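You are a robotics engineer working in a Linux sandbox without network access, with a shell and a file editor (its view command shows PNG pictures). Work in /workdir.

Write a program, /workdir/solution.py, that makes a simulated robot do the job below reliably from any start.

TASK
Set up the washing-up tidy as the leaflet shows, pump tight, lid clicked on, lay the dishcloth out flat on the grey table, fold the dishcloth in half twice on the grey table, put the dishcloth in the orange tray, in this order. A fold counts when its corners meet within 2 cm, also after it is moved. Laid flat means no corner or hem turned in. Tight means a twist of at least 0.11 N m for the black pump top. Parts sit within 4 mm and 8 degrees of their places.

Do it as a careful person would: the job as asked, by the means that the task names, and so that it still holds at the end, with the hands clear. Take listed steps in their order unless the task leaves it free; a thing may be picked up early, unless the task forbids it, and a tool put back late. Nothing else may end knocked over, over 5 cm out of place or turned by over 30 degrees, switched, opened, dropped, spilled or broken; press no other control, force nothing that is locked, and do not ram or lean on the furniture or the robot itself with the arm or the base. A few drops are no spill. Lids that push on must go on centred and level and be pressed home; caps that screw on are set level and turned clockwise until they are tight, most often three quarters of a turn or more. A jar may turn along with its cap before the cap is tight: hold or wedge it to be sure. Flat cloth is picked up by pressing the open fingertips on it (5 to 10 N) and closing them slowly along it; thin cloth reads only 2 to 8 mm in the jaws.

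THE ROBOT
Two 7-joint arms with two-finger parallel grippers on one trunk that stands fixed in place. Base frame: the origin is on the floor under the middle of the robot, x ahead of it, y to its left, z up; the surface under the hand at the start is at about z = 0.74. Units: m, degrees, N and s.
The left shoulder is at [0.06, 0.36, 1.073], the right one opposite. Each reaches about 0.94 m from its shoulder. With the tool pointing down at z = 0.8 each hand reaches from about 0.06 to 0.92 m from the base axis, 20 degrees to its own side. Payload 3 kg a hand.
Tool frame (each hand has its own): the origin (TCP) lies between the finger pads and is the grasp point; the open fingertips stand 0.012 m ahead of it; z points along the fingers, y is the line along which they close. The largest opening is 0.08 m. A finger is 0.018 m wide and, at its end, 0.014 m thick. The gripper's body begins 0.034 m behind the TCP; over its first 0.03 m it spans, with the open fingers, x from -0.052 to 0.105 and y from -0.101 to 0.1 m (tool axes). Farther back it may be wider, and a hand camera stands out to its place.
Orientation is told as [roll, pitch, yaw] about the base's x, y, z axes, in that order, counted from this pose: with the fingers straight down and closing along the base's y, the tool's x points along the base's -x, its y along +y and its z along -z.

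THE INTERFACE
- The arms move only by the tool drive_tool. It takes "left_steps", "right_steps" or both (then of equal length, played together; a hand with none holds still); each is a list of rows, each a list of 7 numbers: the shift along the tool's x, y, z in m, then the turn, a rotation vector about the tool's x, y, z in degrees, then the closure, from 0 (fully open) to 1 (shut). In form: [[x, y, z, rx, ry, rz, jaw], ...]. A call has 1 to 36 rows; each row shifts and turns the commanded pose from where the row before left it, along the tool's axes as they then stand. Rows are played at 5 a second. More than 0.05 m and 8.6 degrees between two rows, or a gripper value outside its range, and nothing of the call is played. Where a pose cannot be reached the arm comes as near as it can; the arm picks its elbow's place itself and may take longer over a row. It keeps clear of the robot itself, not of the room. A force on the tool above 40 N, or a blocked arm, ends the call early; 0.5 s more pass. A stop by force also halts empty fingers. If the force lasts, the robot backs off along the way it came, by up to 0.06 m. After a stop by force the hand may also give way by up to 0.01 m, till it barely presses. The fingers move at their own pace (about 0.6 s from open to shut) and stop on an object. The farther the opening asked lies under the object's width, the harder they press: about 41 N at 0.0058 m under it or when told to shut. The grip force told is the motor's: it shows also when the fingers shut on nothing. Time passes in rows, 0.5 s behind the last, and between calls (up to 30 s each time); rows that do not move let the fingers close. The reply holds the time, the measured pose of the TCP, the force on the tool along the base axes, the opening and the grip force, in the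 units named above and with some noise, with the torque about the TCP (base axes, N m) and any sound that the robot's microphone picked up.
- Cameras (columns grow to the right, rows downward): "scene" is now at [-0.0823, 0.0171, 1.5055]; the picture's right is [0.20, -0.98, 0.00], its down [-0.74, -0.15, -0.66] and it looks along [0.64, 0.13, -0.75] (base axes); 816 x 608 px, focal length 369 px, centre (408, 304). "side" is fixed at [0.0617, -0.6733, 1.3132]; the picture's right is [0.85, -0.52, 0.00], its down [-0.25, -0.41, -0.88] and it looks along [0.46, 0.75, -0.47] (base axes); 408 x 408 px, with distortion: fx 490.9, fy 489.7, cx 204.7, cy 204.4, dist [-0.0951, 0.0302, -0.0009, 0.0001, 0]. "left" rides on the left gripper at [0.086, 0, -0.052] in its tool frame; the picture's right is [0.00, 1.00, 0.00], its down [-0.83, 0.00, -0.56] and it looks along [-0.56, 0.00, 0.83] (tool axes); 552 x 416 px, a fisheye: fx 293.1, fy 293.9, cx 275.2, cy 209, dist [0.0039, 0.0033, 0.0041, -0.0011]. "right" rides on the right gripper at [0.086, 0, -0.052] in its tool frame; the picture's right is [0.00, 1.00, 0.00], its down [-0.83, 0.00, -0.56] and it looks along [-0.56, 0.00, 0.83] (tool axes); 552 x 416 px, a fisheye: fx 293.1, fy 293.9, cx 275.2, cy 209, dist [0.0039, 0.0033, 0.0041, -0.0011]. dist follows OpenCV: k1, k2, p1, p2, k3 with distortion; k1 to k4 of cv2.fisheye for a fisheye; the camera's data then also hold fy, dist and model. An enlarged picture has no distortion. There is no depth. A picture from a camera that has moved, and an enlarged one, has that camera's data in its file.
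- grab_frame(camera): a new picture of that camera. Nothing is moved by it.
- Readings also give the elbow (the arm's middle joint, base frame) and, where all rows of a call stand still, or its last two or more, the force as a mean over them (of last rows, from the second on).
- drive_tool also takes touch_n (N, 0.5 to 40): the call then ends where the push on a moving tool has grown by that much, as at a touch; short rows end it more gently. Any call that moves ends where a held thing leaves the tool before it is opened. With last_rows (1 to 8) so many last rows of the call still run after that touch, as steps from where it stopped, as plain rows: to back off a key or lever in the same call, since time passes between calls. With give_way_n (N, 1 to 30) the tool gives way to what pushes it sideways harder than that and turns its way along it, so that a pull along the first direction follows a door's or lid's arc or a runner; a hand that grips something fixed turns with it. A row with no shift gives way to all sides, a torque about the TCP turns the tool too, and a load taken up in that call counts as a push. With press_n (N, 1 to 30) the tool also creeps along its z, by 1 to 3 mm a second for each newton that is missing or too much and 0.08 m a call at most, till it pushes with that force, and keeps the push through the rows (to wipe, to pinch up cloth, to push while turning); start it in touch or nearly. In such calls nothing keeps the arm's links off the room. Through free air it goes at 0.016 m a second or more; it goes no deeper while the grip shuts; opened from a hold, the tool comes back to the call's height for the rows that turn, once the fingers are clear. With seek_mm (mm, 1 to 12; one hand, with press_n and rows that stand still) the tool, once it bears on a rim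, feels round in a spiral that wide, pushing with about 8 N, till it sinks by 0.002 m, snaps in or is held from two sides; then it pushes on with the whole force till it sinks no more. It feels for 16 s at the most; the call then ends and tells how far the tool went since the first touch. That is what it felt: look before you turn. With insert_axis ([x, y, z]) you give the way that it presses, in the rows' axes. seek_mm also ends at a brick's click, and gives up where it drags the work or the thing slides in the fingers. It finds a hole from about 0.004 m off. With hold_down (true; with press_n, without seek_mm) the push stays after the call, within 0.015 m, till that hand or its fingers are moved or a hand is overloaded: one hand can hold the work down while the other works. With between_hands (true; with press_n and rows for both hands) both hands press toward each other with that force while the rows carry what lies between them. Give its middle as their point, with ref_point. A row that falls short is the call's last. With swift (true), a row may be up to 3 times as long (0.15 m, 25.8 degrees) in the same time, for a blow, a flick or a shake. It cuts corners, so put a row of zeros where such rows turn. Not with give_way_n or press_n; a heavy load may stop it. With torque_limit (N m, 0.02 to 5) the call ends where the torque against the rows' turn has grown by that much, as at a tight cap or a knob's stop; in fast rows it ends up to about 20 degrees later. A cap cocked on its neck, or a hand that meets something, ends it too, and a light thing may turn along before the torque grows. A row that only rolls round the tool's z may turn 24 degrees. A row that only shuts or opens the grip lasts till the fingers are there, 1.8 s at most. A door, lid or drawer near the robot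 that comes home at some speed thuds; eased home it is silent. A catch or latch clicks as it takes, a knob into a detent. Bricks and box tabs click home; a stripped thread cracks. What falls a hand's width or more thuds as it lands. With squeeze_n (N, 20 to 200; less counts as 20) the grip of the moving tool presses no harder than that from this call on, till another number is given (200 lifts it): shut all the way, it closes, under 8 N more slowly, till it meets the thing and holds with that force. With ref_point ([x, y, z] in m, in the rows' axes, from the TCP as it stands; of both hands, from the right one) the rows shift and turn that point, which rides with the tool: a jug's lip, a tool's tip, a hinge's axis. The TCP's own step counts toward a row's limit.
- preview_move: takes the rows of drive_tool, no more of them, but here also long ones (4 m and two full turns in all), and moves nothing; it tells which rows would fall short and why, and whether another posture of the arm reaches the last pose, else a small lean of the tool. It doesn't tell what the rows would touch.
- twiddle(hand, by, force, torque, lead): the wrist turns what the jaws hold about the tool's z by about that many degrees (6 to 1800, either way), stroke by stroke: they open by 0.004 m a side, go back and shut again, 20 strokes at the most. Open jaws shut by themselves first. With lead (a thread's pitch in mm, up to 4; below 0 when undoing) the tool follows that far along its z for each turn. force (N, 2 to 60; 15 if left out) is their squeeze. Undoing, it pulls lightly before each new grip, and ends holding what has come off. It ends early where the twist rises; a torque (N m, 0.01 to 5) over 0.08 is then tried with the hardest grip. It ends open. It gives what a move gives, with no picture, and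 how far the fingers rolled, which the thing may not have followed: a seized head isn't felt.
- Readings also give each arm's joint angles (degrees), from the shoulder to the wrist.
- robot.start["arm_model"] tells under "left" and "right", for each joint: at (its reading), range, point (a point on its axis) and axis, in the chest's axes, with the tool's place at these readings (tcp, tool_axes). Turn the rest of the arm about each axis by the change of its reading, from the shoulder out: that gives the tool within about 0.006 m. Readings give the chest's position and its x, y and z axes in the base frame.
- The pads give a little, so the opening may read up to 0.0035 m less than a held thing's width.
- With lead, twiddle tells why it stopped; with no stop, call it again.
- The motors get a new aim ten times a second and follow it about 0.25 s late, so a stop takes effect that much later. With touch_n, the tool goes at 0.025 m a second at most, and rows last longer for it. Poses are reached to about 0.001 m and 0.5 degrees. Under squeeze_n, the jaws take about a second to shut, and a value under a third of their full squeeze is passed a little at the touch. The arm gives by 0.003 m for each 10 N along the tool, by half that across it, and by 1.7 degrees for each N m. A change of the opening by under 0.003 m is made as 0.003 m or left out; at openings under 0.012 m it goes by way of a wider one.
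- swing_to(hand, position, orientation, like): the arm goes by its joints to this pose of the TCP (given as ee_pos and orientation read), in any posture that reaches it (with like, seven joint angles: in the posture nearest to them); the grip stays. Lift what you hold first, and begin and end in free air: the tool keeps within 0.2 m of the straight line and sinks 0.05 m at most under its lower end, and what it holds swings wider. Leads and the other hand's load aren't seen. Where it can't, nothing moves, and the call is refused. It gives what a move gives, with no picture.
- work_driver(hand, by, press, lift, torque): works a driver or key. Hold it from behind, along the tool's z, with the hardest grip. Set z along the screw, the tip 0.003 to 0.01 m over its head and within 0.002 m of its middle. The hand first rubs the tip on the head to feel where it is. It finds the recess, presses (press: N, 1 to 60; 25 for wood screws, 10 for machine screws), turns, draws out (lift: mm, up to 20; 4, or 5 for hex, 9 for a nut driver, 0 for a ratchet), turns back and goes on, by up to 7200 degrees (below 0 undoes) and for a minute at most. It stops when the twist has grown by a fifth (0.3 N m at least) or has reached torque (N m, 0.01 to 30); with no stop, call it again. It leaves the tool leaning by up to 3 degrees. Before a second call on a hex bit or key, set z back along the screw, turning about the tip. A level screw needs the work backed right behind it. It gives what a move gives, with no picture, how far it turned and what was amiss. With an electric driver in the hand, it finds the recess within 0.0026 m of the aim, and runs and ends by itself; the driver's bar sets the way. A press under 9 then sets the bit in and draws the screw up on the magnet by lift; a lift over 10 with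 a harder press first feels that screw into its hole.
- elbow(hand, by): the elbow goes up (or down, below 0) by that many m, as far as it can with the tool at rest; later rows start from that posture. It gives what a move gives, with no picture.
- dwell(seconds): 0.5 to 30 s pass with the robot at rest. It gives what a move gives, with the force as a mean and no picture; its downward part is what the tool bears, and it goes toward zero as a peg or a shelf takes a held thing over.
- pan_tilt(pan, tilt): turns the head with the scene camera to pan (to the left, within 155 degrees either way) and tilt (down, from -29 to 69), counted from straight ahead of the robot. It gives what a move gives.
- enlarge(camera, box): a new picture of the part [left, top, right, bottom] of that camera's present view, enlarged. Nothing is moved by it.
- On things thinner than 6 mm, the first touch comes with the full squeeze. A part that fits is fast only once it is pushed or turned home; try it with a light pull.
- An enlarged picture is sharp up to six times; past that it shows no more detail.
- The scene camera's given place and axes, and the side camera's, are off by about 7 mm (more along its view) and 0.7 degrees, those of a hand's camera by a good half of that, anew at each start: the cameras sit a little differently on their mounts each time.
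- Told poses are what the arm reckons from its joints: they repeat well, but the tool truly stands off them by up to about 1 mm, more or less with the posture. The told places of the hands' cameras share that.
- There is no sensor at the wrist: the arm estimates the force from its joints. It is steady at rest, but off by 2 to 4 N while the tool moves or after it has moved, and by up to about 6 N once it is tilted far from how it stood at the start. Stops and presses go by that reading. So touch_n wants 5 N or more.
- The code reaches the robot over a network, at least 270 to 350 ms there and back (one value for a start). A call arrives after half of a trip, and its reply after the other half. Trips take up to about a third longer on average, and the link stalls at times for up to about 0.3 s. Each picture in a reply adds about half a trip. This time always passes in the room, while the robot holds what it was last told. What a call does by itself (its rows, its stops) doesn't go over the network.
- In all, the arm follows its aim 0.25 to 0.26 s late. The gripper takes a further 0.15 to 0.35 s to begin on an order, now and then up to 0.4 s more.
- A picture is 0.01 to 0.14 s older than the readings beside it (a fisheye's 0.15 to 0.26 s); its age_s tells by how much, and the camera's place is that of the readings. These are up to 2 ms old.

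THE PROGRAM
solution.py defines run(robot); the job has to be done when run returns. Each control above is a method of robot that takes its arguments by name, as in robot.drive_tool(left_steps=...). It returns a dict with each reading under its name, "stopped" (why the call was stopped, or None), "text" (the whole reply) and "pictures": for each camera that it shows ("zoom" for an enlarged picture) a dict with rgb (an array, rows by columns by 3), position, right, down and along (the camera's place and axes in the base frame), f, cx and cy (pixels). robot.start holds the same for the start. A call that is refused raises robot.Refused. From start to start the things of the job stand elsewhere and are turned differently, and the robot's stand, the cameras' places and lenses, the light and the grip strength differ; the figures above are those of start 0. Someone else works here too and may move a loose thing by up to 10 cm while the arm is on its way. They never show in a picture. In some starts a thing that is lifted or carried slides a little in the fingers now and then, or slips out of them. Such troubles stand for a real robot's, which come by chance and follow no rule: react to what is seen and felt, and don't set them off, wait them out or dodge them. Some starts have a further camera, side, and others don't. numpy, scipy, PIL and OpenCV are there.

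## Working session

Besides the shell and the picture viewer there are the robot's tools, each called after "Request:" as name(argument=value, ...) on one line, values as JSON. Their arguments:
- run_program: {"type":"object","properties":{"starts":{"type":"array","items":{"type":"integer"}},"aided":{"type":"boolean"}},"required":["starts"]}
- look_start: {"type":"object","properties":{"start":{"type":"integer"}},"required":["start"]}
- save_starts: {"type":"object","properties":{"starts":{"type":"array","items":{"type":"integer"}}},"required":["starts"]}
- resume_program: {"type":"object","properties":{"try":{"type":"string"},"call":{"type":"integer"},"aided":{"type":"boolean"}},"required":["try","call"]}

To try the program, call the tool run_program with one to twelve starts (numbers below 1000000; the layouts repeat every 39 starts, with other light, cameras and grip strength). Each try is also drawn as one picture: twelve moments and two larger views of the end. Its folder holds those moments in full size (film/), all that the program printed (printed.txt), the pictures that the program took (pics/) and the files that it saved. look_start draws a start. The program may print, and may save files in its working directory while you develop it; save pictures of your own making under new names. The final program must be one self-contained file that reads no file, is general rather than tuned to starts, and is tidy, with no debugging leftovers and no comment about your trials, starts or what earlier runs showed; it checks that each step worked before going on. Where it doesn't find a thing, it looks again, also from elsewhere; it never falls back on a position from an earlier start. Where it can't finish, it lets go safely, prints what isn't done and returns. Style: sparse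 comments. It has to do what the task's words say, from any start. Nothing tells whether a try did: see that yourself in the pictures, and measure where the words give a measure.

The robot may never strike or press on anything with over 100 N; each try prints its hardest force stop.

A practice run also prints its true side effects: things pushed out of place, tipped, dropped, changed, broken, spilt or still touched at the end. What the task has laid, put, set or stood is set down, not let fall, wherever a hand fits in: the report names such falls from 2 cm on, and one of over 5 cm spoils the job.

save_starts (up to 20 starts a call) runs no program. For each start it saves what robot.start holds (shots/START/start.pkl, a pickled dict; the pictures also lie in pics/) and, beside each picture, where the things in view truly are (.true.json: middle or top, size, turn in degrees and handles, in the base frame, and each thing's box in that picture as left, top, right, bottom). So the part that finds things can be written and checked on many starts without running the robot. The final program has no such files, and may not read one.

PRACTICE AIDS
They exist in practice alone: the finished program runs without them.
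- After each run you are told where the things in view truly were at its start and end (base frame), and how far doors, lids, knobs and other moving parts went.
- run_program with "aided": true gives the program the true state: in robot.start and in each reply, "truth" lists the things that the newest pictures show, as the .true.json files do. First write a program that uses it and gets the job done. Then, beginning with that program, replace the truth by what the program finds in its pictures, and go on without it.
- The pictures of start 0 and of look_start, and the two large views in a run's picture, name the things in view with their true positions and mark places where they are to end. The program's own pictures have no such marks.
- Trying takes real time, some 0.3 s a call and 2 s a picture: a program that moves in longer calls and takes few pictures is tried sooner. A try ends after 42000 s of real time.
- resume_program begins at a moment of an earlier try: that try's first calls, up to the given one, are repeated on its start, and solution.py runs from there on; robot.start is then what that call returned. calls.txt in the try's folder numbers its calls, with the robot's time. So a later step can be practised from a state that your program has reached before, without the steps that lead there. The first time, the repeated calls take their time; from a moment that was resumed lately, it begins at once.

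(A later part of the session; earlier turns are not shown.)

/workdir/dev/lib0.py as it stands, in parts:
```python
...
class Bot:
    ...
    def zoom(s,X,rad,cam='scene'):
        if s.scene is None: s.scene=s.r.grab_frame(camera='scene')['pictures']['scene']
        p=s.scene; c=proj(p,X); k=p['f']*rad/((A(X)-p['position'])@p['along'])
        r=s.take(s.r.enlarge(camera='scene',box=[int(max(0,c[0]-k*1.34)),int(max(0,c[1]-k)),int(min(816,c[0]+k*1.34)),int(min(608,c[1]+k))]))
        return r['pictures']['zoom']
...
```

View /workdir/runs/060_start31/film.png

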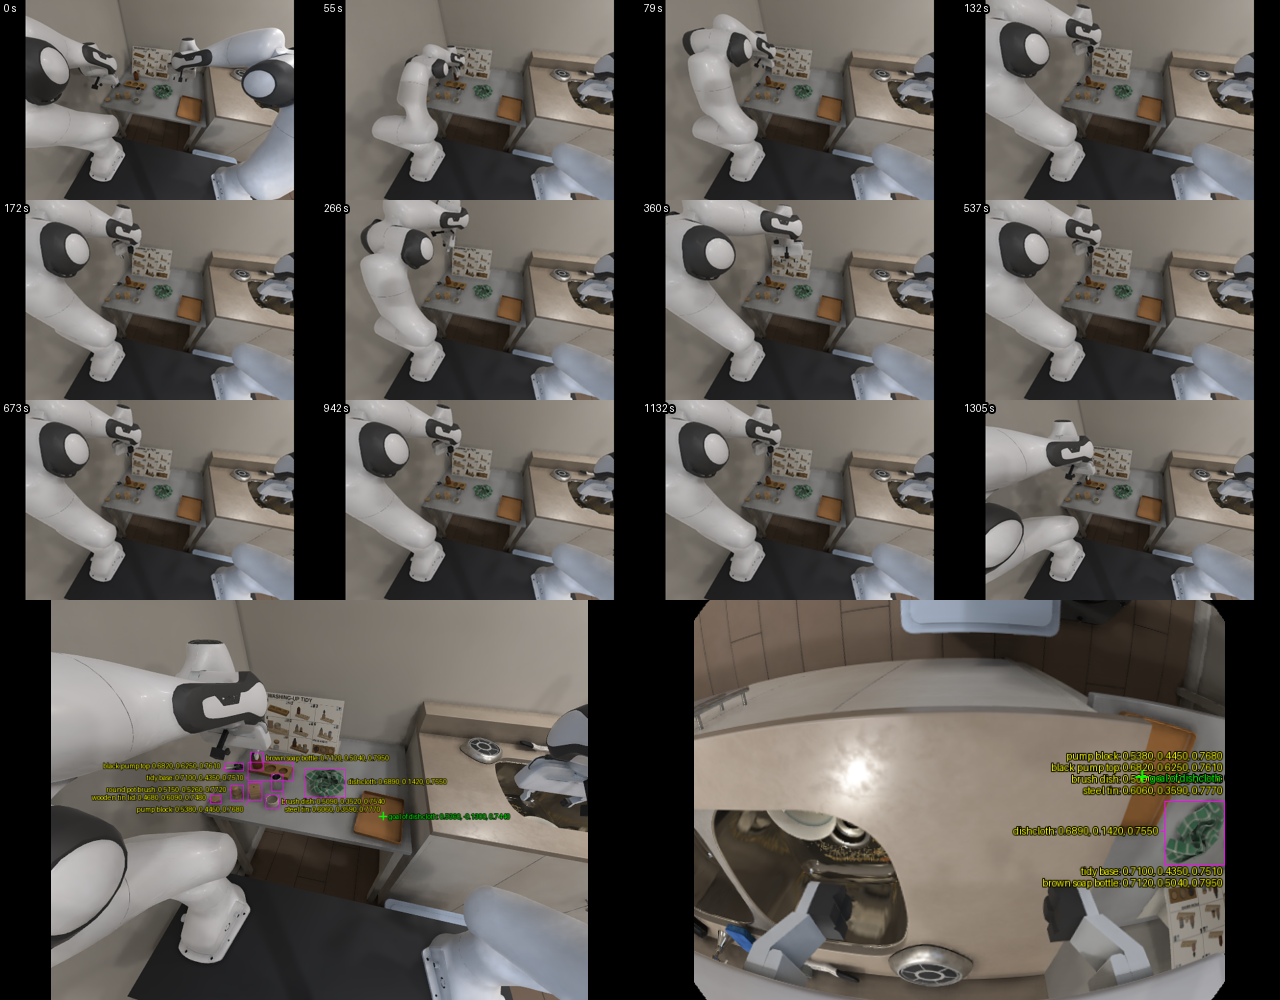

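View /workdir/runs/060_start33/film.png

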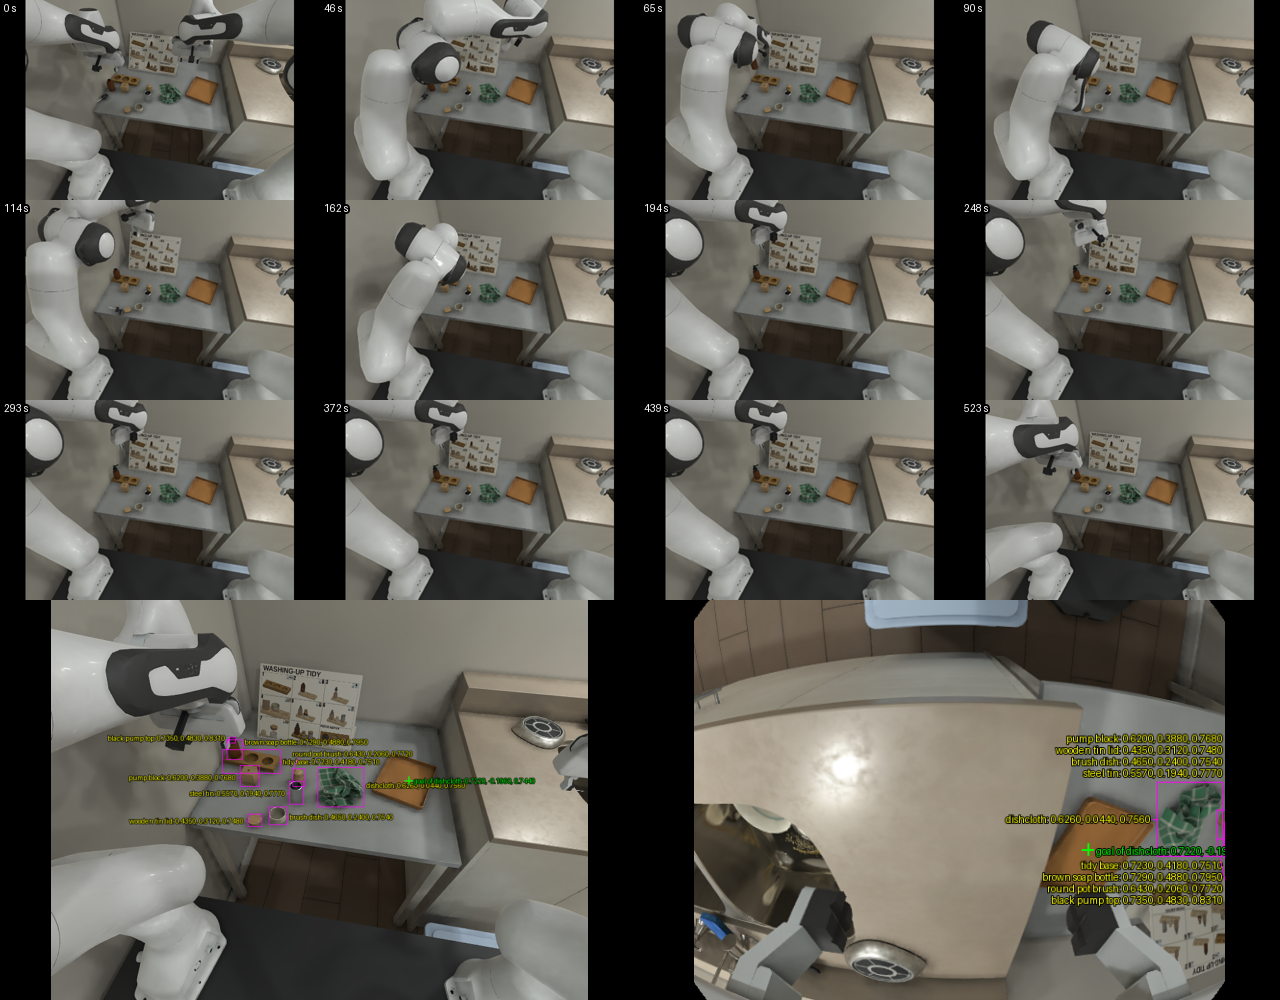

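```bash
cd /workdir; cat src/f_tidy.py
```

```text
# ---------------------------------------------------------------- setting up the tidy

YAWS = np.arange(-180, 180, 10.0)
RISE = 0.12
ATTEMPTS = 18
# The widths by which a lying part can be held, and where along it.
WAISTS = {'bottle': {0.05: (0.012, 0.04, 0.066), 0.026: (0.092,)}, 'pump': {0.034: (COLLAR,)}, 'brush': {0.032: (0.05,), 0.047: (0.022,)},
          'tin': {0.044: (0.01, 0.038, 0.065)}, 'dish': {0.056: (0.014,)}}
PROBES = np.array(sorted((0.0013 * (i * heading(0) + j * heading(60)) for i, j in lattice(range(-4, 5), range(-4, 5))),
                         key=lambda p: norm(p * (1, 1.3, 0))))[1:31]


def holder_of(name):
    return STACKED[name][0] if name in STACKED else 'base'


def tool_on(pose, grip):
    return Pose(on(pose, grip.pos), pose.axes @ grip.axes)


def glares(name, pose):
    """The shine on a lying tin hides its outline from close by."""
    return name == 'tin' and lies(pose)


def opening(name, pose, width):
    return width + (0.034 if glares(name, pose) else 0.02)


def grip_yaws(name, pose):
    if lies(pose):
        level = bearing(np.cross(UP, pose.axes[:, 2]) @ pose.axes) + 90
        return level, level + 180
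    return YAWS[np.abs(wrap(YAWS, 180)) <= 40] if name == 'pump' else YAWS


class Tidy:
    """The left hand sets up the tidy. A grip is the tool's pose in the frame of the part."""

    def __init__(self, body, room, eyes):
        self.body, self.room, self.eyes, self.hand = body, room, eyes, body.left
        self.origin, self.failures, self.misses, self.random = None, 0, [], np.random.default_rng(0)

    def work(self):
        for name in PARTS:
            self.insist(self.fit, name)
            if name == 'pump':
                self.insist(self.screw_down)
        self.insist(self.click_lid)

    def insist(self, step, *arguments):
        for self.failures in range(ATTEMPTS):
            try:
                return step(*arguments)
            except Trouble as trouble:
                log('TROUBLE', trouble)  #DEV
                self.withdraw()
                if self.failures == ATTEMPTS - 1:
                    raise trouble
                self.take_stock()

    def take_stock(self):
        """Surveys the table. A part that shows in none of its usual poses is moved, so that it falls into one."""
        for _ in range(4):
            with suppress(Trouble):
                return self.eyes.survey()
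            self.rescue(min(PARTS, key=lambda name: self.eyes.fits.get(name, 9)))
        self.eyes.survey()

    def rescue(self, name):
        """Takes a part by its middle and lays it down in the open; one that seems to stand may be upside down, and is turned onto its side."""
        hand, room, pose = self.hand, self.room, self.room.things[name]
        grips = lattice(YAWS, (0, 20, -20), (0.018, 0.028, 0.04)) if lies(pose) else lattice(YAWS, [-30], ROUND[name][-1][-1] - vec(0, 0.008, 0.016))
        options = [(at_height(middle_of(name, pose), TABLE + z), tool_axes(yaw, pitch), abs(pitch) / 15 + 60 * z + self.random.uniform(0, 2)
                    + 15 * (heading(yaw + 90) @ pose.axes[:, 2]) ** 2, None) for yaw, pitch, z in grips]
        stations = [s for s in hand.stations(options, room.solids(name, 'cloth'), 0.074, RISE, near=solids_of(name, pose)) if s.cost < 13]
        room.lifted.add(name)
        try:
            if not stations:
                return self.coax(name)
            hand.set_gap(0.074)
            station = hand.swing(stations, room.solids())
            log('RESCUE', name, station.pos, round(station.cost, 1))  #DEV
            self.lower(station.pos + 0.003 * UP, 0.06, 0.002)
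            hand.set_gap(0)
            hand.move(station.above)
            log('   gap', hand.gap)  #DEV
            if hand.gap < 0.002:
                return self.coax(name)
            self.origin, hand.load = station, balls(np.zeros(3), 0.045)
            self.set_down(name, self.landings(name, station.axes if lies(pose) else tool_axes(0, 45)))
        except Trouble:
            log('   rescue failed', sys.exc_info()[1])  #DEV
            self.withdraw()

    def landings(self, name, axes):
        solids, spots = self.room.solids(name), self.free_spots() + 0.02 * UP
        spaces = clearance(solids[1:], balls(spots, 0.04)[:, None])
        options = [(spot, spin(yaw * UP) @ axes, self.risk(spot, space), None) for spot, space in zip(spots, spaces) for yaw in YAWS[::3]]
        return self.hand.stations(options, solids, OPEN, RISE, keep=150)

    def coax(self, name):
        """Drags a part toward the open under the shut fingertips; across its axis it rolls, half as far as they go."""
        hand, room, pose = self.hand, self.room, self.room.things[name]
        solids, body, across = room.solids(name), spheres_of(name, pose), np.cross(UP, pose.axes[:, 2])
        crest, shifts = at_height(middle_of(name, pose), body[:, 2].max()), 0.06 * heading(np.arange(0, 360, 15))
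        spaces = clearance(solids[1:], carried(body, np.linspace(0, 1, 5)[:, None, None] * shifts, np.eye(3)))
        costs = (400 * np.maximum(np.minimum(spaces[0], 0.003) - spaces.min(0), 0) + 60 * np.maximum(room.front + 0.12 - (crest + shifts)[:, 0], 0)
                 - 60 * clearance(solids[1:], balls(crest + shifts + 0.04 * UP)[:, None])
                 + self.random.uniform(0, 1 + self.failures / 6, len(shifts)))
        rolls = (shifts @ across)[:, None] * across
        strokes = (shifts + rolls) * (0.018 / np.maximum(norm(rolls), 0.018))[:, None]
        options = []
        for yaw, pitch, behind in lattice(YAWS[::2], (0, 15, -15, 30, -30, 45, -45, 60), (0.25, 0.05)):
            axes = tool_axes(yaw, pitch)
            pos = crest - axes @ (-0.009 * np.sign(pitch), 0, 0.012) - behind * (strokes @ across)[:, None] * across
            free = clearance(solids, carried(np.vstack([PALM, finger_spheres(0)]), pos + strokes, axes)) > 0.004
            options += [(p, axes, cost + abs(pitch) / 15 - 5 * behind, stroke) for p, cost, stroke in zip(pos[free], costs[free], strokes[free])]
        hand.set_gap(0)
        station = hand.swing(hand.stations(options, solids, 0, RISE, 0.002, keep=150), room.solids())
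        log('COAX', name, crest, station.tag, round(station.cost, 1), 'pitch %.0f' % np.degrees(np.arcsin(station.axes[2, 0])))  #DEV
        if self.lower(station.pos - 0.012 * UP, 0.06, 0.002) > -0.004:
            hand.move(hand.pos - 0.002 * UP)
            hand.move(hand.aim.pos + station.tag, step=0.004, touch_n=14)
        hand.move(at_height(hand.pos, station.above[2]))

    def withdraw(self):
        """Sets down what is held where it came from, lets go and lifts the hand."""
        hand = self.hand
        if self.origin:
            hand.set_gap(0)
        if self.origin and hand.gap > 0.003:
            hand.move(at_height(hand.pos, max(hand.pos[2], TABLE + 0.17)))
            with suppress(Trouble):
                hand.swing([self.origin], self.room.solids())
            self.lower(at_height(hand.aim.pos, self.origin.pos[2]), 0.01)
        self.let_go()
        hand.move(at_height(hand.pos, max(hand.pos[2], TABLE + 0.2)), step=0.02)

    def reach(self, pos):
        if self.hand.move(pos, touch_n=8)['stopped'] or norm(self.hand.pos - pos) > 0.006:
            raise Trouble('something is in the way')

    def lower(self, pos, slowly, step=0.005):
        """Goes down till the held part bears; gives how far above `pos` that is."""
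        if not self.hand.move(pos + slowly * UP, touch_n=8)['stopped']:
            self.hand.move(pos - 0.006 * UP, touch_n=6, step=step)
        log('   short by %.4f' % (self.hand.pos[2] - pos[2]))  #DEV
        return self.hand.pos[2] - pos[2]

    def feel_in(self, pos, rim):
        """Tries places round `pos`, lifting in between so as to drag nothing, till the part goes into its seat."""
        hand = self.hand
        level = hand.pos[2]
        for offset in PROBES @ spin(bearing(hand.axes[:, 1]) * UP - 90 * UP).T:
            stops = [at_height(hand.aim.pos, level + 0.0025)]
            stops += [at_height(pos + offset, level + z) for z in (0.0025, 0.0025, 0, -0.0025, -0.005, -0.007)]
            self.body.play({hand: [(stop, hand.aim.axes, hand.jaw) for stop in stops]}, touch_n=6)
            if hand.pos[2] < level - min(0.4 * rim, 0.004) or 'snap' in self.body.heard:
                return self.lower(pos + offset, min(hand.pos[2] - pos[2], 0.004))
        return level - pos[2]

    def let_go(self):
        """Opens a little; at the height of the pump, wide enough to clear its spout."""
        hand = self.hand
        hand.move(hand.pos + 0.0005 * UP)
        hand.set_gap(OPEN if hand.pos[2] > TABLE + 0.1 else min(hand.gap + 0.011, OPEN))
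        self.origin, hand.load = None, np.zeros((0, 4))

    def picks(self, name, grips, width):
        pose = self.room.things[name]
        options = [(*tool_on(pose, grip), self.random.uniform(0, self.failures), grip) for grip in grips]
        return self.hand.stations(options, self.room.solids(name), opening(name, pose, width), RISE, 0.0015, near=solids_of(name, pose))

    def puts(self, name, grip):
        room, holder, seat = self.room, holder_of(name), self.room.seat(name)
        options = [(*tool_on(upright(seat, yaw), grip), 0, grip) for yaw in YAWS]
        gap, rise = (OPEN, 0.09) if name == 'pump' else (PARTS[name].width + 0.008, TABLE + 0.12 - seat[2])
        return self.hand.stations(options, room.solids(name, holder), gap, rise, 0.0015, near=solids_of(holder, room.things[holder]))

    def free_spots(self):
        return lattice(self.room.front + np.arange(0.09, 0.33, 0.035), self.room.wall - np.arange(0.13, 0.5, 0.04), [TABLE])

    def risk(self, spot, space):
        """A part is best put down well away from other things and from the table's edge."""
        return crowding(space / 4) + 20 * max(self.room.front + 0.2 - spot[0], 0)

    def stands(self, name, grip):
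        solids, spots = self.room.solids(name), self.free_spots()
        spaces = clearance(solids[1:], balls(spots + 0.02 * UP, ROUND[name][0][0])[:, None])
        options = [(*tool_on(upright(spot, yaw), grip), self.risk(spot, space), grip)
                   for spot, space in zip(spots, spaces) if space > 0.015 for yaw in YAWS[::3]]
        return self.hand.stations(options, solids, PARTS[name].width + 0.012, RISE, keep=150)

    def plan(self, name):
        """How awkward the best grip is that also serves to put the part down, and its stations."""
        pose, part, best = self.room.things[name], PARTS[name], (99, None)
        for rank, lean in enumerate((45, 55, 35, 65, 75) if lies(pose) else (0, 10, 20, 30, 40, 50, 60)):
            for pitch, height in lattice(list({lean, -lean}), part.grips):
                extra = rank + 30 * (height - part.grips[0])
                if extra + 0.5 > best[0]:
                    continue
                if name in ('dish', 'lid', 'pump') and not lies(pose):
                    height += 0.009 * np.sin(np.radians(lean)) + 0.004 * (name == 'pump')
                picks = self.picks(name, [Pose(height * UP, tool_axes(yaw, pitch)) for yaw in grip_yaws(name, pose)], part.width)
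                puts = picks and (self.stands if lies(pose) and name != 'pump' else self.puts)(name, picks[0].tag)
                if puts and extra + picks[0].cost + puts[0].cost < best[0]:
                    best = extra + picks[0].cost + puts[0].cost, picks
                    log('PLAN', name, round(best[0], 1), pitch, round(height, 4), 'room %.4f %.4f' % (picks[0].room, puts[0].room))  #DEV
        return best

    def pick(self, name, stations, width):
        hand, room, pose = self.hand, self.room, self.room.things[name]
        if not stations:
            self.rescue(name)
            raise Trouble(f'the {name} cannot be reached')
        hand.set_gap(opening(name, pose, width))
        station = hand.swing(stations, room.solids())
        self.reach(station.pos + 0.07 * UP)
        if not glares(name, pose):
            pose = self.eyes.confirm(name, pose, turn=10 * (name == 'pump' or lies(pose)), share=0.75 if lies(pose) else 1)
        grip = station.tag
        pos, axes = tool_on(pose, grip)
        hand.move(pos + 0.06 * UP, axes)
        self.reach(pos)
        hand.set_gap(0)
        log('   gap', hand.gap)  #DEV
        if abs(hand.gap + 0.0013 - width) > 0.0035:
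            raise Trouble(f'the grip on the {name} has missed')
        self.origin, self.misses = station._replace(pos=pos, axes=axes, above=pos + RISE * UP), []
        hand.load = spheres_of(name, Pose(-grip.pos @ grip.axes, grip.axes.T))
        del room.things[name]
        room.lifted.add(name)
        if hand.move(pos + RISE * UP, step=0.02)['stopped'] or hand.gap < width - 0.008:
            raise Trouble(f'the {name} has slipped')
        return grip

    def carry(self, name, stations, level=None):
        width = self.hand.gap
        station = self.hand.swing(stations, self.room.solids(), level)
        if self.hand.gap < 0.75 * width:
            raise Trouble(f'the {name} has slipped')
        return station

    def set_down(self, name, stations):
        station = self.carry(name, stations)
        log('PLAN set down', station.pos, round(station.cost, 1))  #DEV
        self.lower(station.pos, 0.012)
        self.let_go()
        self.hand.move(at_height(self.hand.pos, station.above[2]))

    def make_ready(self, name):
        """Brings a part that has fallen, or that the hand keeps missing, into a pose from which it can be fitted."""
        room = self.room
        self.misses.append(room.things[name].pos)
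        tries = (norm(self.misses - self.misses[-1]) < 0.02).sum()
        if tries > 2 and tries % 2:
            self.eyes.reconsider(name)
        pose = room.things[name]
        if tries > 2 and (lies(pose) or pose.pos[2] < TABLE + 0.003):
            self.rescue(name)
            self.take_stock()
        elif lies(pose) and self.plan(name)[0] > 3 + 6 * tries:
            self.lay_free(name)
            self.take_stock()
        if lies(room.things[name]) and name != 'pump':
            self.set_down(name, self.stands(name, self.pick(name, self.plan(name)[1], PARTS[name].width)))
            self.take_stock()
            if lies(room.things[name]):
                raise Trouble(f'the {name} does not stand')

    def check_seated(self, name, sights=None):
        self.eyes.confirm(name, self.room.things[name], 0.004, 15 * (name == 'pump'), 0.6, sights)
        self.room.fitted.append(name)
        self.misses = []

    def fit(self, name):
        hand, room, part = self.hand, self.room, PARTS[name]
        self.make_ready(name)
        if norm(room.things[name].pos - room.seat(name)) < 0.004:
            return self.check_seated(name, [self.eyes.visit(room.seat(name), 0.3)])
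        grip = self.pick(name, self.plan(name)[1], part.width)
        station = self.carry(name, self.puts(name, grip), None if name == 'pump' else 12)
        seat = self.find_seat(name)
        pos, self.body.heard = seat + grip.pos, ''
        hand.move(at_height(pos, hand.aim.pos[2]))
        short = self.lower(pos, part.rim + 0.006)
        if 0.55 * part.rim < short < part.rim + 0.008:
            short = self.feel_in(pos, part.rim)
        # A pump that stays cocked on the neck comes level under the grips that screw it down.
        if not -0.0045 < short < (part.rim + 0.005 if name == 'pump' else 0.55 * part.rim) and 'snap' not in self.body.heard:
            raise Trouble(f'the {name} does not go into its place')
        if name in ('pump', 'lid'):
            hand.press(*((8, 5) if name == 'pump' else (21, 10)))
        self.let_go()
        room.things[name] = upright(at_height(hand.pos, seat[2]), bearing((hand.axes @ grip.axes.T)[:, 0]))
        hand.move(at_height(hand.pos, station.above[2]))
        self.check_seated(name)

    def find_seat(self, name):
        """Looks past the held part; where that hides too much, the holder stays where it was last seen."""
        room, holder, sights = self.room, holder_of(name), [self.eyes.look(wide=True)]
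        with suppress(Trouble):
            known = room.things[holder]
            seen = self.eyes.confirm(holder, known, turn=5 * (holder == 'base'), sights=sights)
            if name != 'pump' or norm(seen.pos - known.pos) > 0.005:
                room.place(holder, seen)
        if holder != 'base':
            return room.seat(name)
        well, fit = settle(name + ' well', sights, upright(at_height(room.seat(name), TABLE)), 0.002)
        told(name + ' well', well, fit, upright(at_height(room.seat(name), TABLE)))  #DEV
        return well.pos + WELL_FLOOR * UP if fit > 0.35 else room.seat(name)

    def lay_free(self, name):
        """A lying part that cannot be taken as needed is taken in any other way and laid down in the open."""
        hand, room, part, pose = self.hand, self.room, PARTS[name], self.room.things[name]
        tops = heading(bearing(UP @ pose.axes) + np.arange(-30, 31, 15))
        holds = {width: [Pose(z * UP + 0.004 * top, tool_axes(bearing(top) + flip, pitch)) for z in heights for top in tops for flip in (0, 180)
                         for pitch in range(-120, 121, 15)] for width, heights in WAISTS[name].items()}
        if name == 'pump':
            sides = [(side, axis) for side in tops for axis in (UP, -UP)]
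            holds[0.04] = [Pose(0.07 * UP + 0.0165 * side + shift * np.cross(side, UP), np.c_[np.cross(side, axis), axis, -side])
                           for side, axis in sides for shift in (0, 0.005, -0.005)]
            holds[0.006] = [Pose(z * UP + 0.003 * side, spin(pitch * np.cross(side, UP)) @ np.c_[axis, np.cross(axis, side), -side])
                            for side, axis in sides for z in (0.03, 0.015) for pitch in (0, 17, -17, 35)]
        choices = [(self.picks(name, [g for g in grips if (pose.axes @ g.axes)[2, 2] < -0.75], width), width) for width, grips in holds.items()]
        stations, width = min(choices, key=lambda c: c[0][0].cost + 2 * (c[1] < 0.01) if c[0] else 99)
        grip = self.pick(name, stations, width)
        solids = room.solids()[1:]
        places = [lying(spot, yaw, np.sign(pose.axes[2, 1]), False) if name == 'pump' else toppled(name, spot, yaw)
                  for spot in self.free_spots() for yaw in YAWS[::3]]
        again = [(*tool_on(place, Pose(part.grips[0] * UP, tool_axes(yaw, pitch))), 0, place) for place in places
                 if clearance(solids, spheres_of(name, place)) > 0.015 for yaw in grip_yaws(name, place) for pitch in (45, -45)]
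        again = hand.stations(again, room.solids(), part.width + 0.02, RISE, 0.0015, keep=150)
        options = [(*tool_on(s.tag, grip), s.cost + self.risk(s.pos, clearance(solids, spheres_of(name, s.tag))), grip) for s in again]
        log('PLAN relay', width)  #DEV
        self.set_down(name, hand.stations(options, solids, width + 0.015, RISE))

    def plan_strokes(self):
        """Stations at the pump from which the hand can turn it clockwise by a quarter turn."""
        hand, room = self.hand, self.room
        pos = room.things['pump'].pos + 0.065 * UP
        solids, best = room.solids('pump', 'bottle'), (99, None)
        turns = spin(np.r_[0:-91:-10][:, None] * UP)[:, None]
        for rank, pitch in enumerate((0, 12, -12, 22, -22)):
            stations = best[0] > rank + 1 and hand.stations([(pos, tool_axes(yaw, pitch), 0, None) for yaw in YAWS], solids, OPEN, 0.07)
            if not stations:
                continue
            axes = turns @ np.array([s.axes for s in stations])
            q, fine = hand.chain.follow(np.array([s.q for s in stations]), np.broadcast_to(pos, axes.shape[:-1]), axes)
            space = np.minimum(clearance(solids, carried(np.vstack([PALM, finger_spheres(OPEN)]), pos, axes)),
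                               clearance(solids, hand.chain.spheres(q)) / 2).min(0)
            cost = (np.array([s.cost for s in stations]) + rank + crowding(space) + 99 * ((space < 0.002) | ~fine.all(0))
                    + self.random.uniform(0, self.failures, len(stations))
                    + np.maximum(15 - hand.chain.leeway(q).min(0), 0) / 5 + np.maximum(45 - q[..., 3].min(0), 0) / 10)
            if cost.min() < best[0]:
                best = cost.min(), [stations[i] for i in np.argsort(cost) if cost[i] < 99]
                log('PLAN strokes', round(best[0], 1), pitch, round(bearing(-best[1][0].axes[:, 0])))  #DEV
        if not best[1]:
            raise Trouble('there is no room to turn the pump')
        return best[1]

    def stroke(self, station, most, force=0, parts=1):
        """Grips the collar clear of the spout and turns it clockwise by up to `most`; gives the angle and the mean twist."""
        hand, pump = self.hand, self.room.things['pump']
        grip, notch = at_height(pump.pos, station.pos[2]), 2.5
        knuckles = balls(lattice([-0.009, 0, 0.009], [-0.029, 0.029], [-0.012, -0.018, -0.024]), 0.004)
        fingers = np.vstack([finger_spheres(gap) for gap in (0.034, 0.046, 0.058)] + [knuckles, PALM])
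        free = clearance(solids_of('pump', pump)[-1:], carried(fingers, grip, spin(np.arange(0, 360, notch)[:, None] * UP) @ station.axes)) > 0.001
        late = lambda turned: next((n for n in range(36) if free[turned - n]), 99)
        most = max(round(most / notch), 1)
        if late(0) > 36:
            raise Trouble('the spout is in the way')
        turn = notch * max(range(1, min(36 - late(0), most) + 1), key=lambda n: 1.01 * n - late(n) * (n < most))
        way = hand.path(grip + 0.012 * UP, spin(-notch * late(0) * UP) @ station.axes, turn=8.4)
        self.body.play({hand: way + hand.path(grip, start=way[-1])})
        hand.set_gap(0)
        if not 0.03 < hand.gap < 0.0345:
            raise Trouble('the grip on the pump has missed')
        rest, twists = hand.force[2], []
        for _ in range(3 if force > 15 else force > 0):
            if hand.force[2] - rest < force - 2:
                hand.move(hand.aim.pos - GIVE * (force - hand.force[2] + rest) * UP, count=2)
        for _ in range(parts):
            if hand.move(axes=spin(-turn / parts * UP) @ hand.aim.axes, turn=8.4)['stopped']:
                raise Trouble('the pump jams')
            twists.append(hand.torque[2])
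        log('   stroke late %.0f turn %.0f force %.0f twist %.2f z %.4f' % (notch * late(0), turn, hand.force[2], np.mean(twists), hand.pos[2]))  #DEV
        self.room.things['pump'] = Pose(pump.pos, spin(-turn * UP) @ pump.axes)
        self.body.play({hand: [(grip, hand.aim.axes, 1), (grip, hand.aim.axes, 0)]})
        return turn, np.mean(twists)

    def find_pump(self, station, screwed=0.0):
        """Looks at the pump on the bottle; gives how far its spout is anticlockwise of where the leaflet shows it."""
        room, sights = self.room, []
        self.hand.move(station.above)
        for turn in (-80, 0):
            self.hand.move(station.above, spin(turn * UP) @ station.axes, turn=8.4)
            sights.append(self.eyes.look(wide=True))
        known = room.things['pump']
        seen = self.eyes.confirm('pump', Pose(known.pos - screwed * UP, known.axes), 0.005, 60, sights=sights)
        pump = Pose(known.pos if norm(seen.pos[:2] - known.pos[:2]) < 0.004 else seen.pos + screwed * UP, seen.axes)
        room.things['base'] = self.eyes.confirm('base', room.things['base'], turn=8, share=0.5, sights=sights)
        room.things.update(pump=pump, bottle=upright(at_height(pump.pos, TABLE + WELL_FLOOR)))
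        return wrap(bearing(pump.axes[:, 0]) - bearing(room.things['base'].axes[:, 0]) + 90)

    def screw_down(self):
        """Pressed into its well, the bottle holds against the twist; unpressed, it turns along till the spout points right."""
        self.hand.set_gap(OPEN)
        station = self.hand.swing(self.plan_strokes(), self.room.solids())
        self.find_pump(station)
        turned = 0
        while turned < 700:
            turned += self.stroke(station, 90, 10 if turned < 500 else 22)[0]
        for force in (30, 31, 32):
            twist = self.stroke(station, 45, force, 6)[1] - self.stroke(station, 45, 0, 6)[1]
            log('   twist %.2f' % twist)  #DEV
            if twist > 0.12:
                break
        for _ in range(12):
            rest = self.find_pump(station, 0.004)
            log('   spout off %.0f' % rest)  #DEV
            if abs(rest) < 4.5:
                return
            # The spout is brought up to its place from one side, since turning back would loosen the pump.
            rest = rest % 360 - np.interp(rest % 360, (8, 20, 60), (1, 5, 16))
            while rest > 1.5:
                rest -= self.stroke(station, rest)[0]
        raise Trouble('the spout does not point the way the leaflet shows')

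    def click_lid(self):
        hand, room = self.hand, self.room
        for force in (30, 35):
            if 'snap' in self.body.heard:
                return
            hand.set_gap(0.012)
            options = [(room.things['lid'].pos + 0.029 * UP, tool_axes(yaw, pitch), abs(pitch) / 10, None)
                       for yaw in YAWS for pitch in (0, 15, -15, 30, -30)]
            station = hand.swing(hand.stations(options, room.solids('lid', 'tin'), 0.012, 0.07), room.solids())
            lid = self.eyes.confirm('lid', room.things['lid'], share=0.6)
            self.lower(lid.pos + 0.029 * UP, 0.01)
            hand.press(force, 12)
            hand.move(station.above)
```

Request:
save_starts(starts=[30,31,32,33,34,35,36,37,38])

```text
shots/30: start.pkl, pics/000_scene.true.json, pics/000_right.true.json, pics/000_left.true.json, pics/000_side.true.json
shots/31: start.pkl, pics/000_scene.true.json, pics/000_right.true.json, pics/000_left.true.json, pics/000_side.true.json
shots/32: start.pkl, pics/000_scene.true.json, pics/000_right.true.json, pics/000_left.true.json, pics/000_side.true.json
shots/33: start.pkl, pics/000_scene.true.json, pics/000_right.true.json, pics/000_left.true.json, pics/000_side.true.json
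shots/34: start.pkl, pics/000_scene.true.json, pics/000_right.true.json, pics/000_left.true.json, pics/000_side.true.json
shots/35: start.pkl, pics/000_scene.true.json, pics/000_right.true.json, pics/000_left.true.json, pics/000_side.true.json
shots/36: start.pkl, pics/000_scene.true.json, pics/000_right.true.json, pics/000_left.true.json, pics/000_side.true.json
shots/37: start.pkl, pics/000_scene.true.json, pics/000_right.true.json, pics/000_left.true.json, pics/000_side.true.json
shots/38: start.pkl, pics/000_scene.true.json, pics/000_right.true.json, pics/000_left.true.json, pics/000_side.true.json
```

```bash
cd /workdir; ls runs/060_start31/pics | head -30 | tr '\n' ' '; echo; ls runs/060_start31/pics | tail -8 | tr '\n' ' '; python3 - <<'E'
from PIL import Image
import glob
a=sorted(glob.glob('runs/060_start31/pics/*zoom.png')); b=sorted(glob.glob('runs/060_start33/pics/*zoom.png'))
fs=[a[1],a[2],a[7],a[-1],b[1],b[-1]]
print(fs)
W=Image.new('RGB',(3*600,2*540))
for i,f in enumerate(fs): W.paste(Image.open(f).resize((600,540)),(600*(i%3),540*(i//3)))
W.save('pics/m060.png')
E
sed -n 28,110p runs/060_start31/calls.txt | cut -c1-150; cat dev/p1.py | head -70; cat dev/q1.py
```

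```text
000_left.json 000_left.png 000_right.json 000_right.png 000_scene.json 000_scene.png 000_side.json 000_side.png 004_zoom.json 004_zoom.png 006_zoom.json 006_zoom.png 009_zoom.json 009_zoom.png 012_zoom.json 012_zoom.png 015_zoom.json 015_zoom.png 017_zoom.json 017_zoom.png 022_left.json 022_left.png 030_left.json 030_left.png 039_left.json 039_left.png 058_zoom.json 058_zoom.png 060_zoom.json 060_zoom.png 
480_zoom.json 480_zoom.png 487_zoom.json 487_zoom.png 489_zoom.json 489_zoom.png 491_zoom.json 491_zoom.png ['runs/060_start31/pics/006_zoom.png', 'runs/060_start31/pics/009_zoom.png', 'runs/060_start31/pics/060_zoom.png', 'runs/060_start31/pics/491_zoom.png', 'runs/060_start33/pics/006_zoom.png', 'runs/060_start33/pics/278_zoom.png']
28 71.8 s drive_tool
29 73.4 s drive_tool
30 73.7 s grab_frame
31 76.6 s drive_tool
32 78.5 s swing_to
33 81.3 s swing_to
34 83.1 s swing_to
35 86.8 s drive_tool
36 93.1 s drive_tool
37 94.1 s drive_tool
38 96.9 s drive_tool
39 98.7 s drive_tool
40 99.7 s drive_tool
41 101.4 s drive_tool
42 102.6 s drive_tool
43 105.5 s swing_to
44 105.8 s enlarge
45 108.3 s swing_to
46 108.6 s enlarge
47 114.0 s swing_to
48 114.3 s enlarge
49 132.5 s drive_tool
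50 134.8 s swing_to
51 138.2 s swing_to
52 140.4 s swing_to
53 144.1 s drive_tool
54 150.7 s drive_tool
55 151.7 s drive_tool
56 154.6 s drive_tool
57 156.5 s drive_tool
58 157.5 s drive_tool
59 159.3 s drive_tool
60 160.6 s drive_tool
61 163.4 s swing_to
62 163.7 s enlarge
63 166.2 s swing_to
64 166.6 s enlarge
65 172.0 s swing_to
66 172.3 s enlarge
67 189.4 s drive_tool
68 192.0 s swing_to
69 195.4 s swing_to
70 197.5 s swing_to
71 201.2 s drive_tool
72 207.8 s drive_tool
73 208.8 s drive_tool
74 211.6 s drive_tool
75 213.4 s drive_tool
76 214.4 s drive_tool
77 216.0 s drive_tool
78 217.2 s drive_tool
79 220.0 s swing_to
80 220.3 s enlarge
81 222.9 s swing_to
82 223.2 s enlarge
83 228.5 s swing_to
84 228.8 s enlarge
85 245.2 s swing_to
86 245.5 s enlarge
87 248.5 s swing_to
88 248.9 s enlarge
89 252.2 s swing_to
90 252.5 s enlarge
91 266.0 s swing_to
92 266.4 s enlarge
93 270.5 s swing_to
94 270.8 s enlarge
95 275.9 s swing_to
96 276.2 s enlarge
97 289.9 s drive_tool
98 290.9 s drive_tool
99 292.7 s drive_tool
100 293.8 s drive_tool
101 295.8 s swing_to
102 296.1 s enlarge
103 299.1 s swing_to
104 299.4 s enlarge
105 304.4 s swing_to
106 304.7 s enlarge
107 321.6 s drive_tool
108 322.7 s drive_tool
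109 324.3 s drive_tool
110 325.3 s drive_tool
"""Planning of all assembly steps on the saved layouts."""
import sys,time; sys.path.insert(0,'/workdir/dev')
from fake import *
from told import NAMES
def layout(n):
    T=truth(n); room=Room(); t=T['grey table']['top']; room.front=t[0]-0.357; room.wall=t[1]+0.459
    for k,t in T.items():
        name=NAMES.get(k)
        if k=='dishcloth': room.cloth=balls([vec(np.array(t['centre'][:2])+d,TABLE+.008) for d in lattice(*[np.arange(-.05,.051,.025)]*2)],.02)
        if name in(None,'leaflet'): continue
        c=np.array(t['centre'])
        if name!='pump': room.things[name]=upright(at_height(c,TABLE),t['yaw'])
        elif t['tilt']<20: room.things[name]=upright(c-.0085*heading(t['yaw']-90)-.045*UP,t['yaw']-90)
        else:
            y=t['yaw']-90+62.6*(t['tilt']>100); room.things[name]=lying(c+.014*heading(y)-.007*heading(y+90),y,1,t['tilt']>100)
    return room
if __name__=='__main__':
  for n in map(int,sys.argv[1:]):
    print('=====',n); f=Fake(n); body=Body(f); room=layout(n); job=Tidy(body,room,None); t0=time.time()
    mod.trace=lambda *a:None
    body.right.park(room.solids()); body.left.park(room.solids())
    for name in list(PARTS)[:int(os.environ.get('N',6))]:
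        try:
            h=body.left; st=job.plan(name)
            if not st and name=='pump':
                def pick(name,stations,width):
                    s=h.swing(stations,room.solids()); print('   end grip %.1f room %.4f'%(s.cost,s.room)); job.g=s.tag; room.things.pop(name); return s.tag
                class Ey:
                    def survey(s):
                        P=h.aim; room.things['pump']=Pose(P.pos-RISE*UP-P.axes@job.g.axes.T@job.g.pos,P.axes@job.g.axes.T)
                job.pick=pick; job.eyes=Ey(); job.lay_pump_free(); st=job.plan(name)
            if not st: raise Trouble('no plan')
            s=h.swing(st,room.solids()); grip=s.tag
            h.load=spheres_of(name,Pose(-grip.pos@grip.axes,grip.axes.T)); room.things.pop(name)
            h.swing(job.puts(name,grip),room.solids(),level=None if name=='pump' else 12)
        except Trouble as e: print('   !!!',name,e)
        h.load=np.zeros((0,4))
        room.things[name]=upright(room.seat(name),bearing(room.things['base'].axes[:,0])-90); room.fitted.append(name)
        if name=='pump':
            try: h.swing(job.plan_strokes(),room.solids())
            except Trouble as e: print('   !!!',e)
    print('   cpu %.0f'%(time.time()-t0))
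from p1 import *
mod.trace=lambda *a:None
knuckles = balls(lattice([-0.009, 0, 0.009], [-0.029, 0.029], [-0.012, -0.018, -0.024]), 0.004)
fingers = np.vstack([finger_spheres(gap) for gap in (0.034, 0.046, 0.058)] + [knuckles, PALM])
pump=upright(vec(0,0,0))
for pitch in (0,8,15,-15,22,30,-30):
  for z in (0.065,0.068):
    free = clearance(solids_of('pump', pump)[-1:], carried(fingers, vec(0,0,z), spin(np.arange(0, 360, 5)[:, None] * UP) @ tool_axes(0,pitch))) > 0.001
    print('%4d'%pitch,z,''.join('#.'[int(f)] for f in free))
f=Fake(14); body=Body(f); room=Room(); room.front,room.wall=0.391,0.549
room.things['base']=upright(vec(.773,.391,TABLE),-101); room.things['block']=upright(vec(.631,.394,TABLE),-93)
room.things['tray']=upright(vec(.652,-.168,TABLE),-82)
for n,p in dict(dish=(.486,.111),tin=(.578,.233),brush=(.474,.333),lid=(.556,.457)).items(): room.things[n]=upright(vec(p,TABLE))
for n in('bottle','pump'): room.things[n]=upright(room.seat(n))
job=Tidy(body,room,None); body.right.park(room.solids()); body.left.park(room.solids())
print(room.things['pump'].pos, room.leaflet_foot())
st=job.plan_strokes()
```

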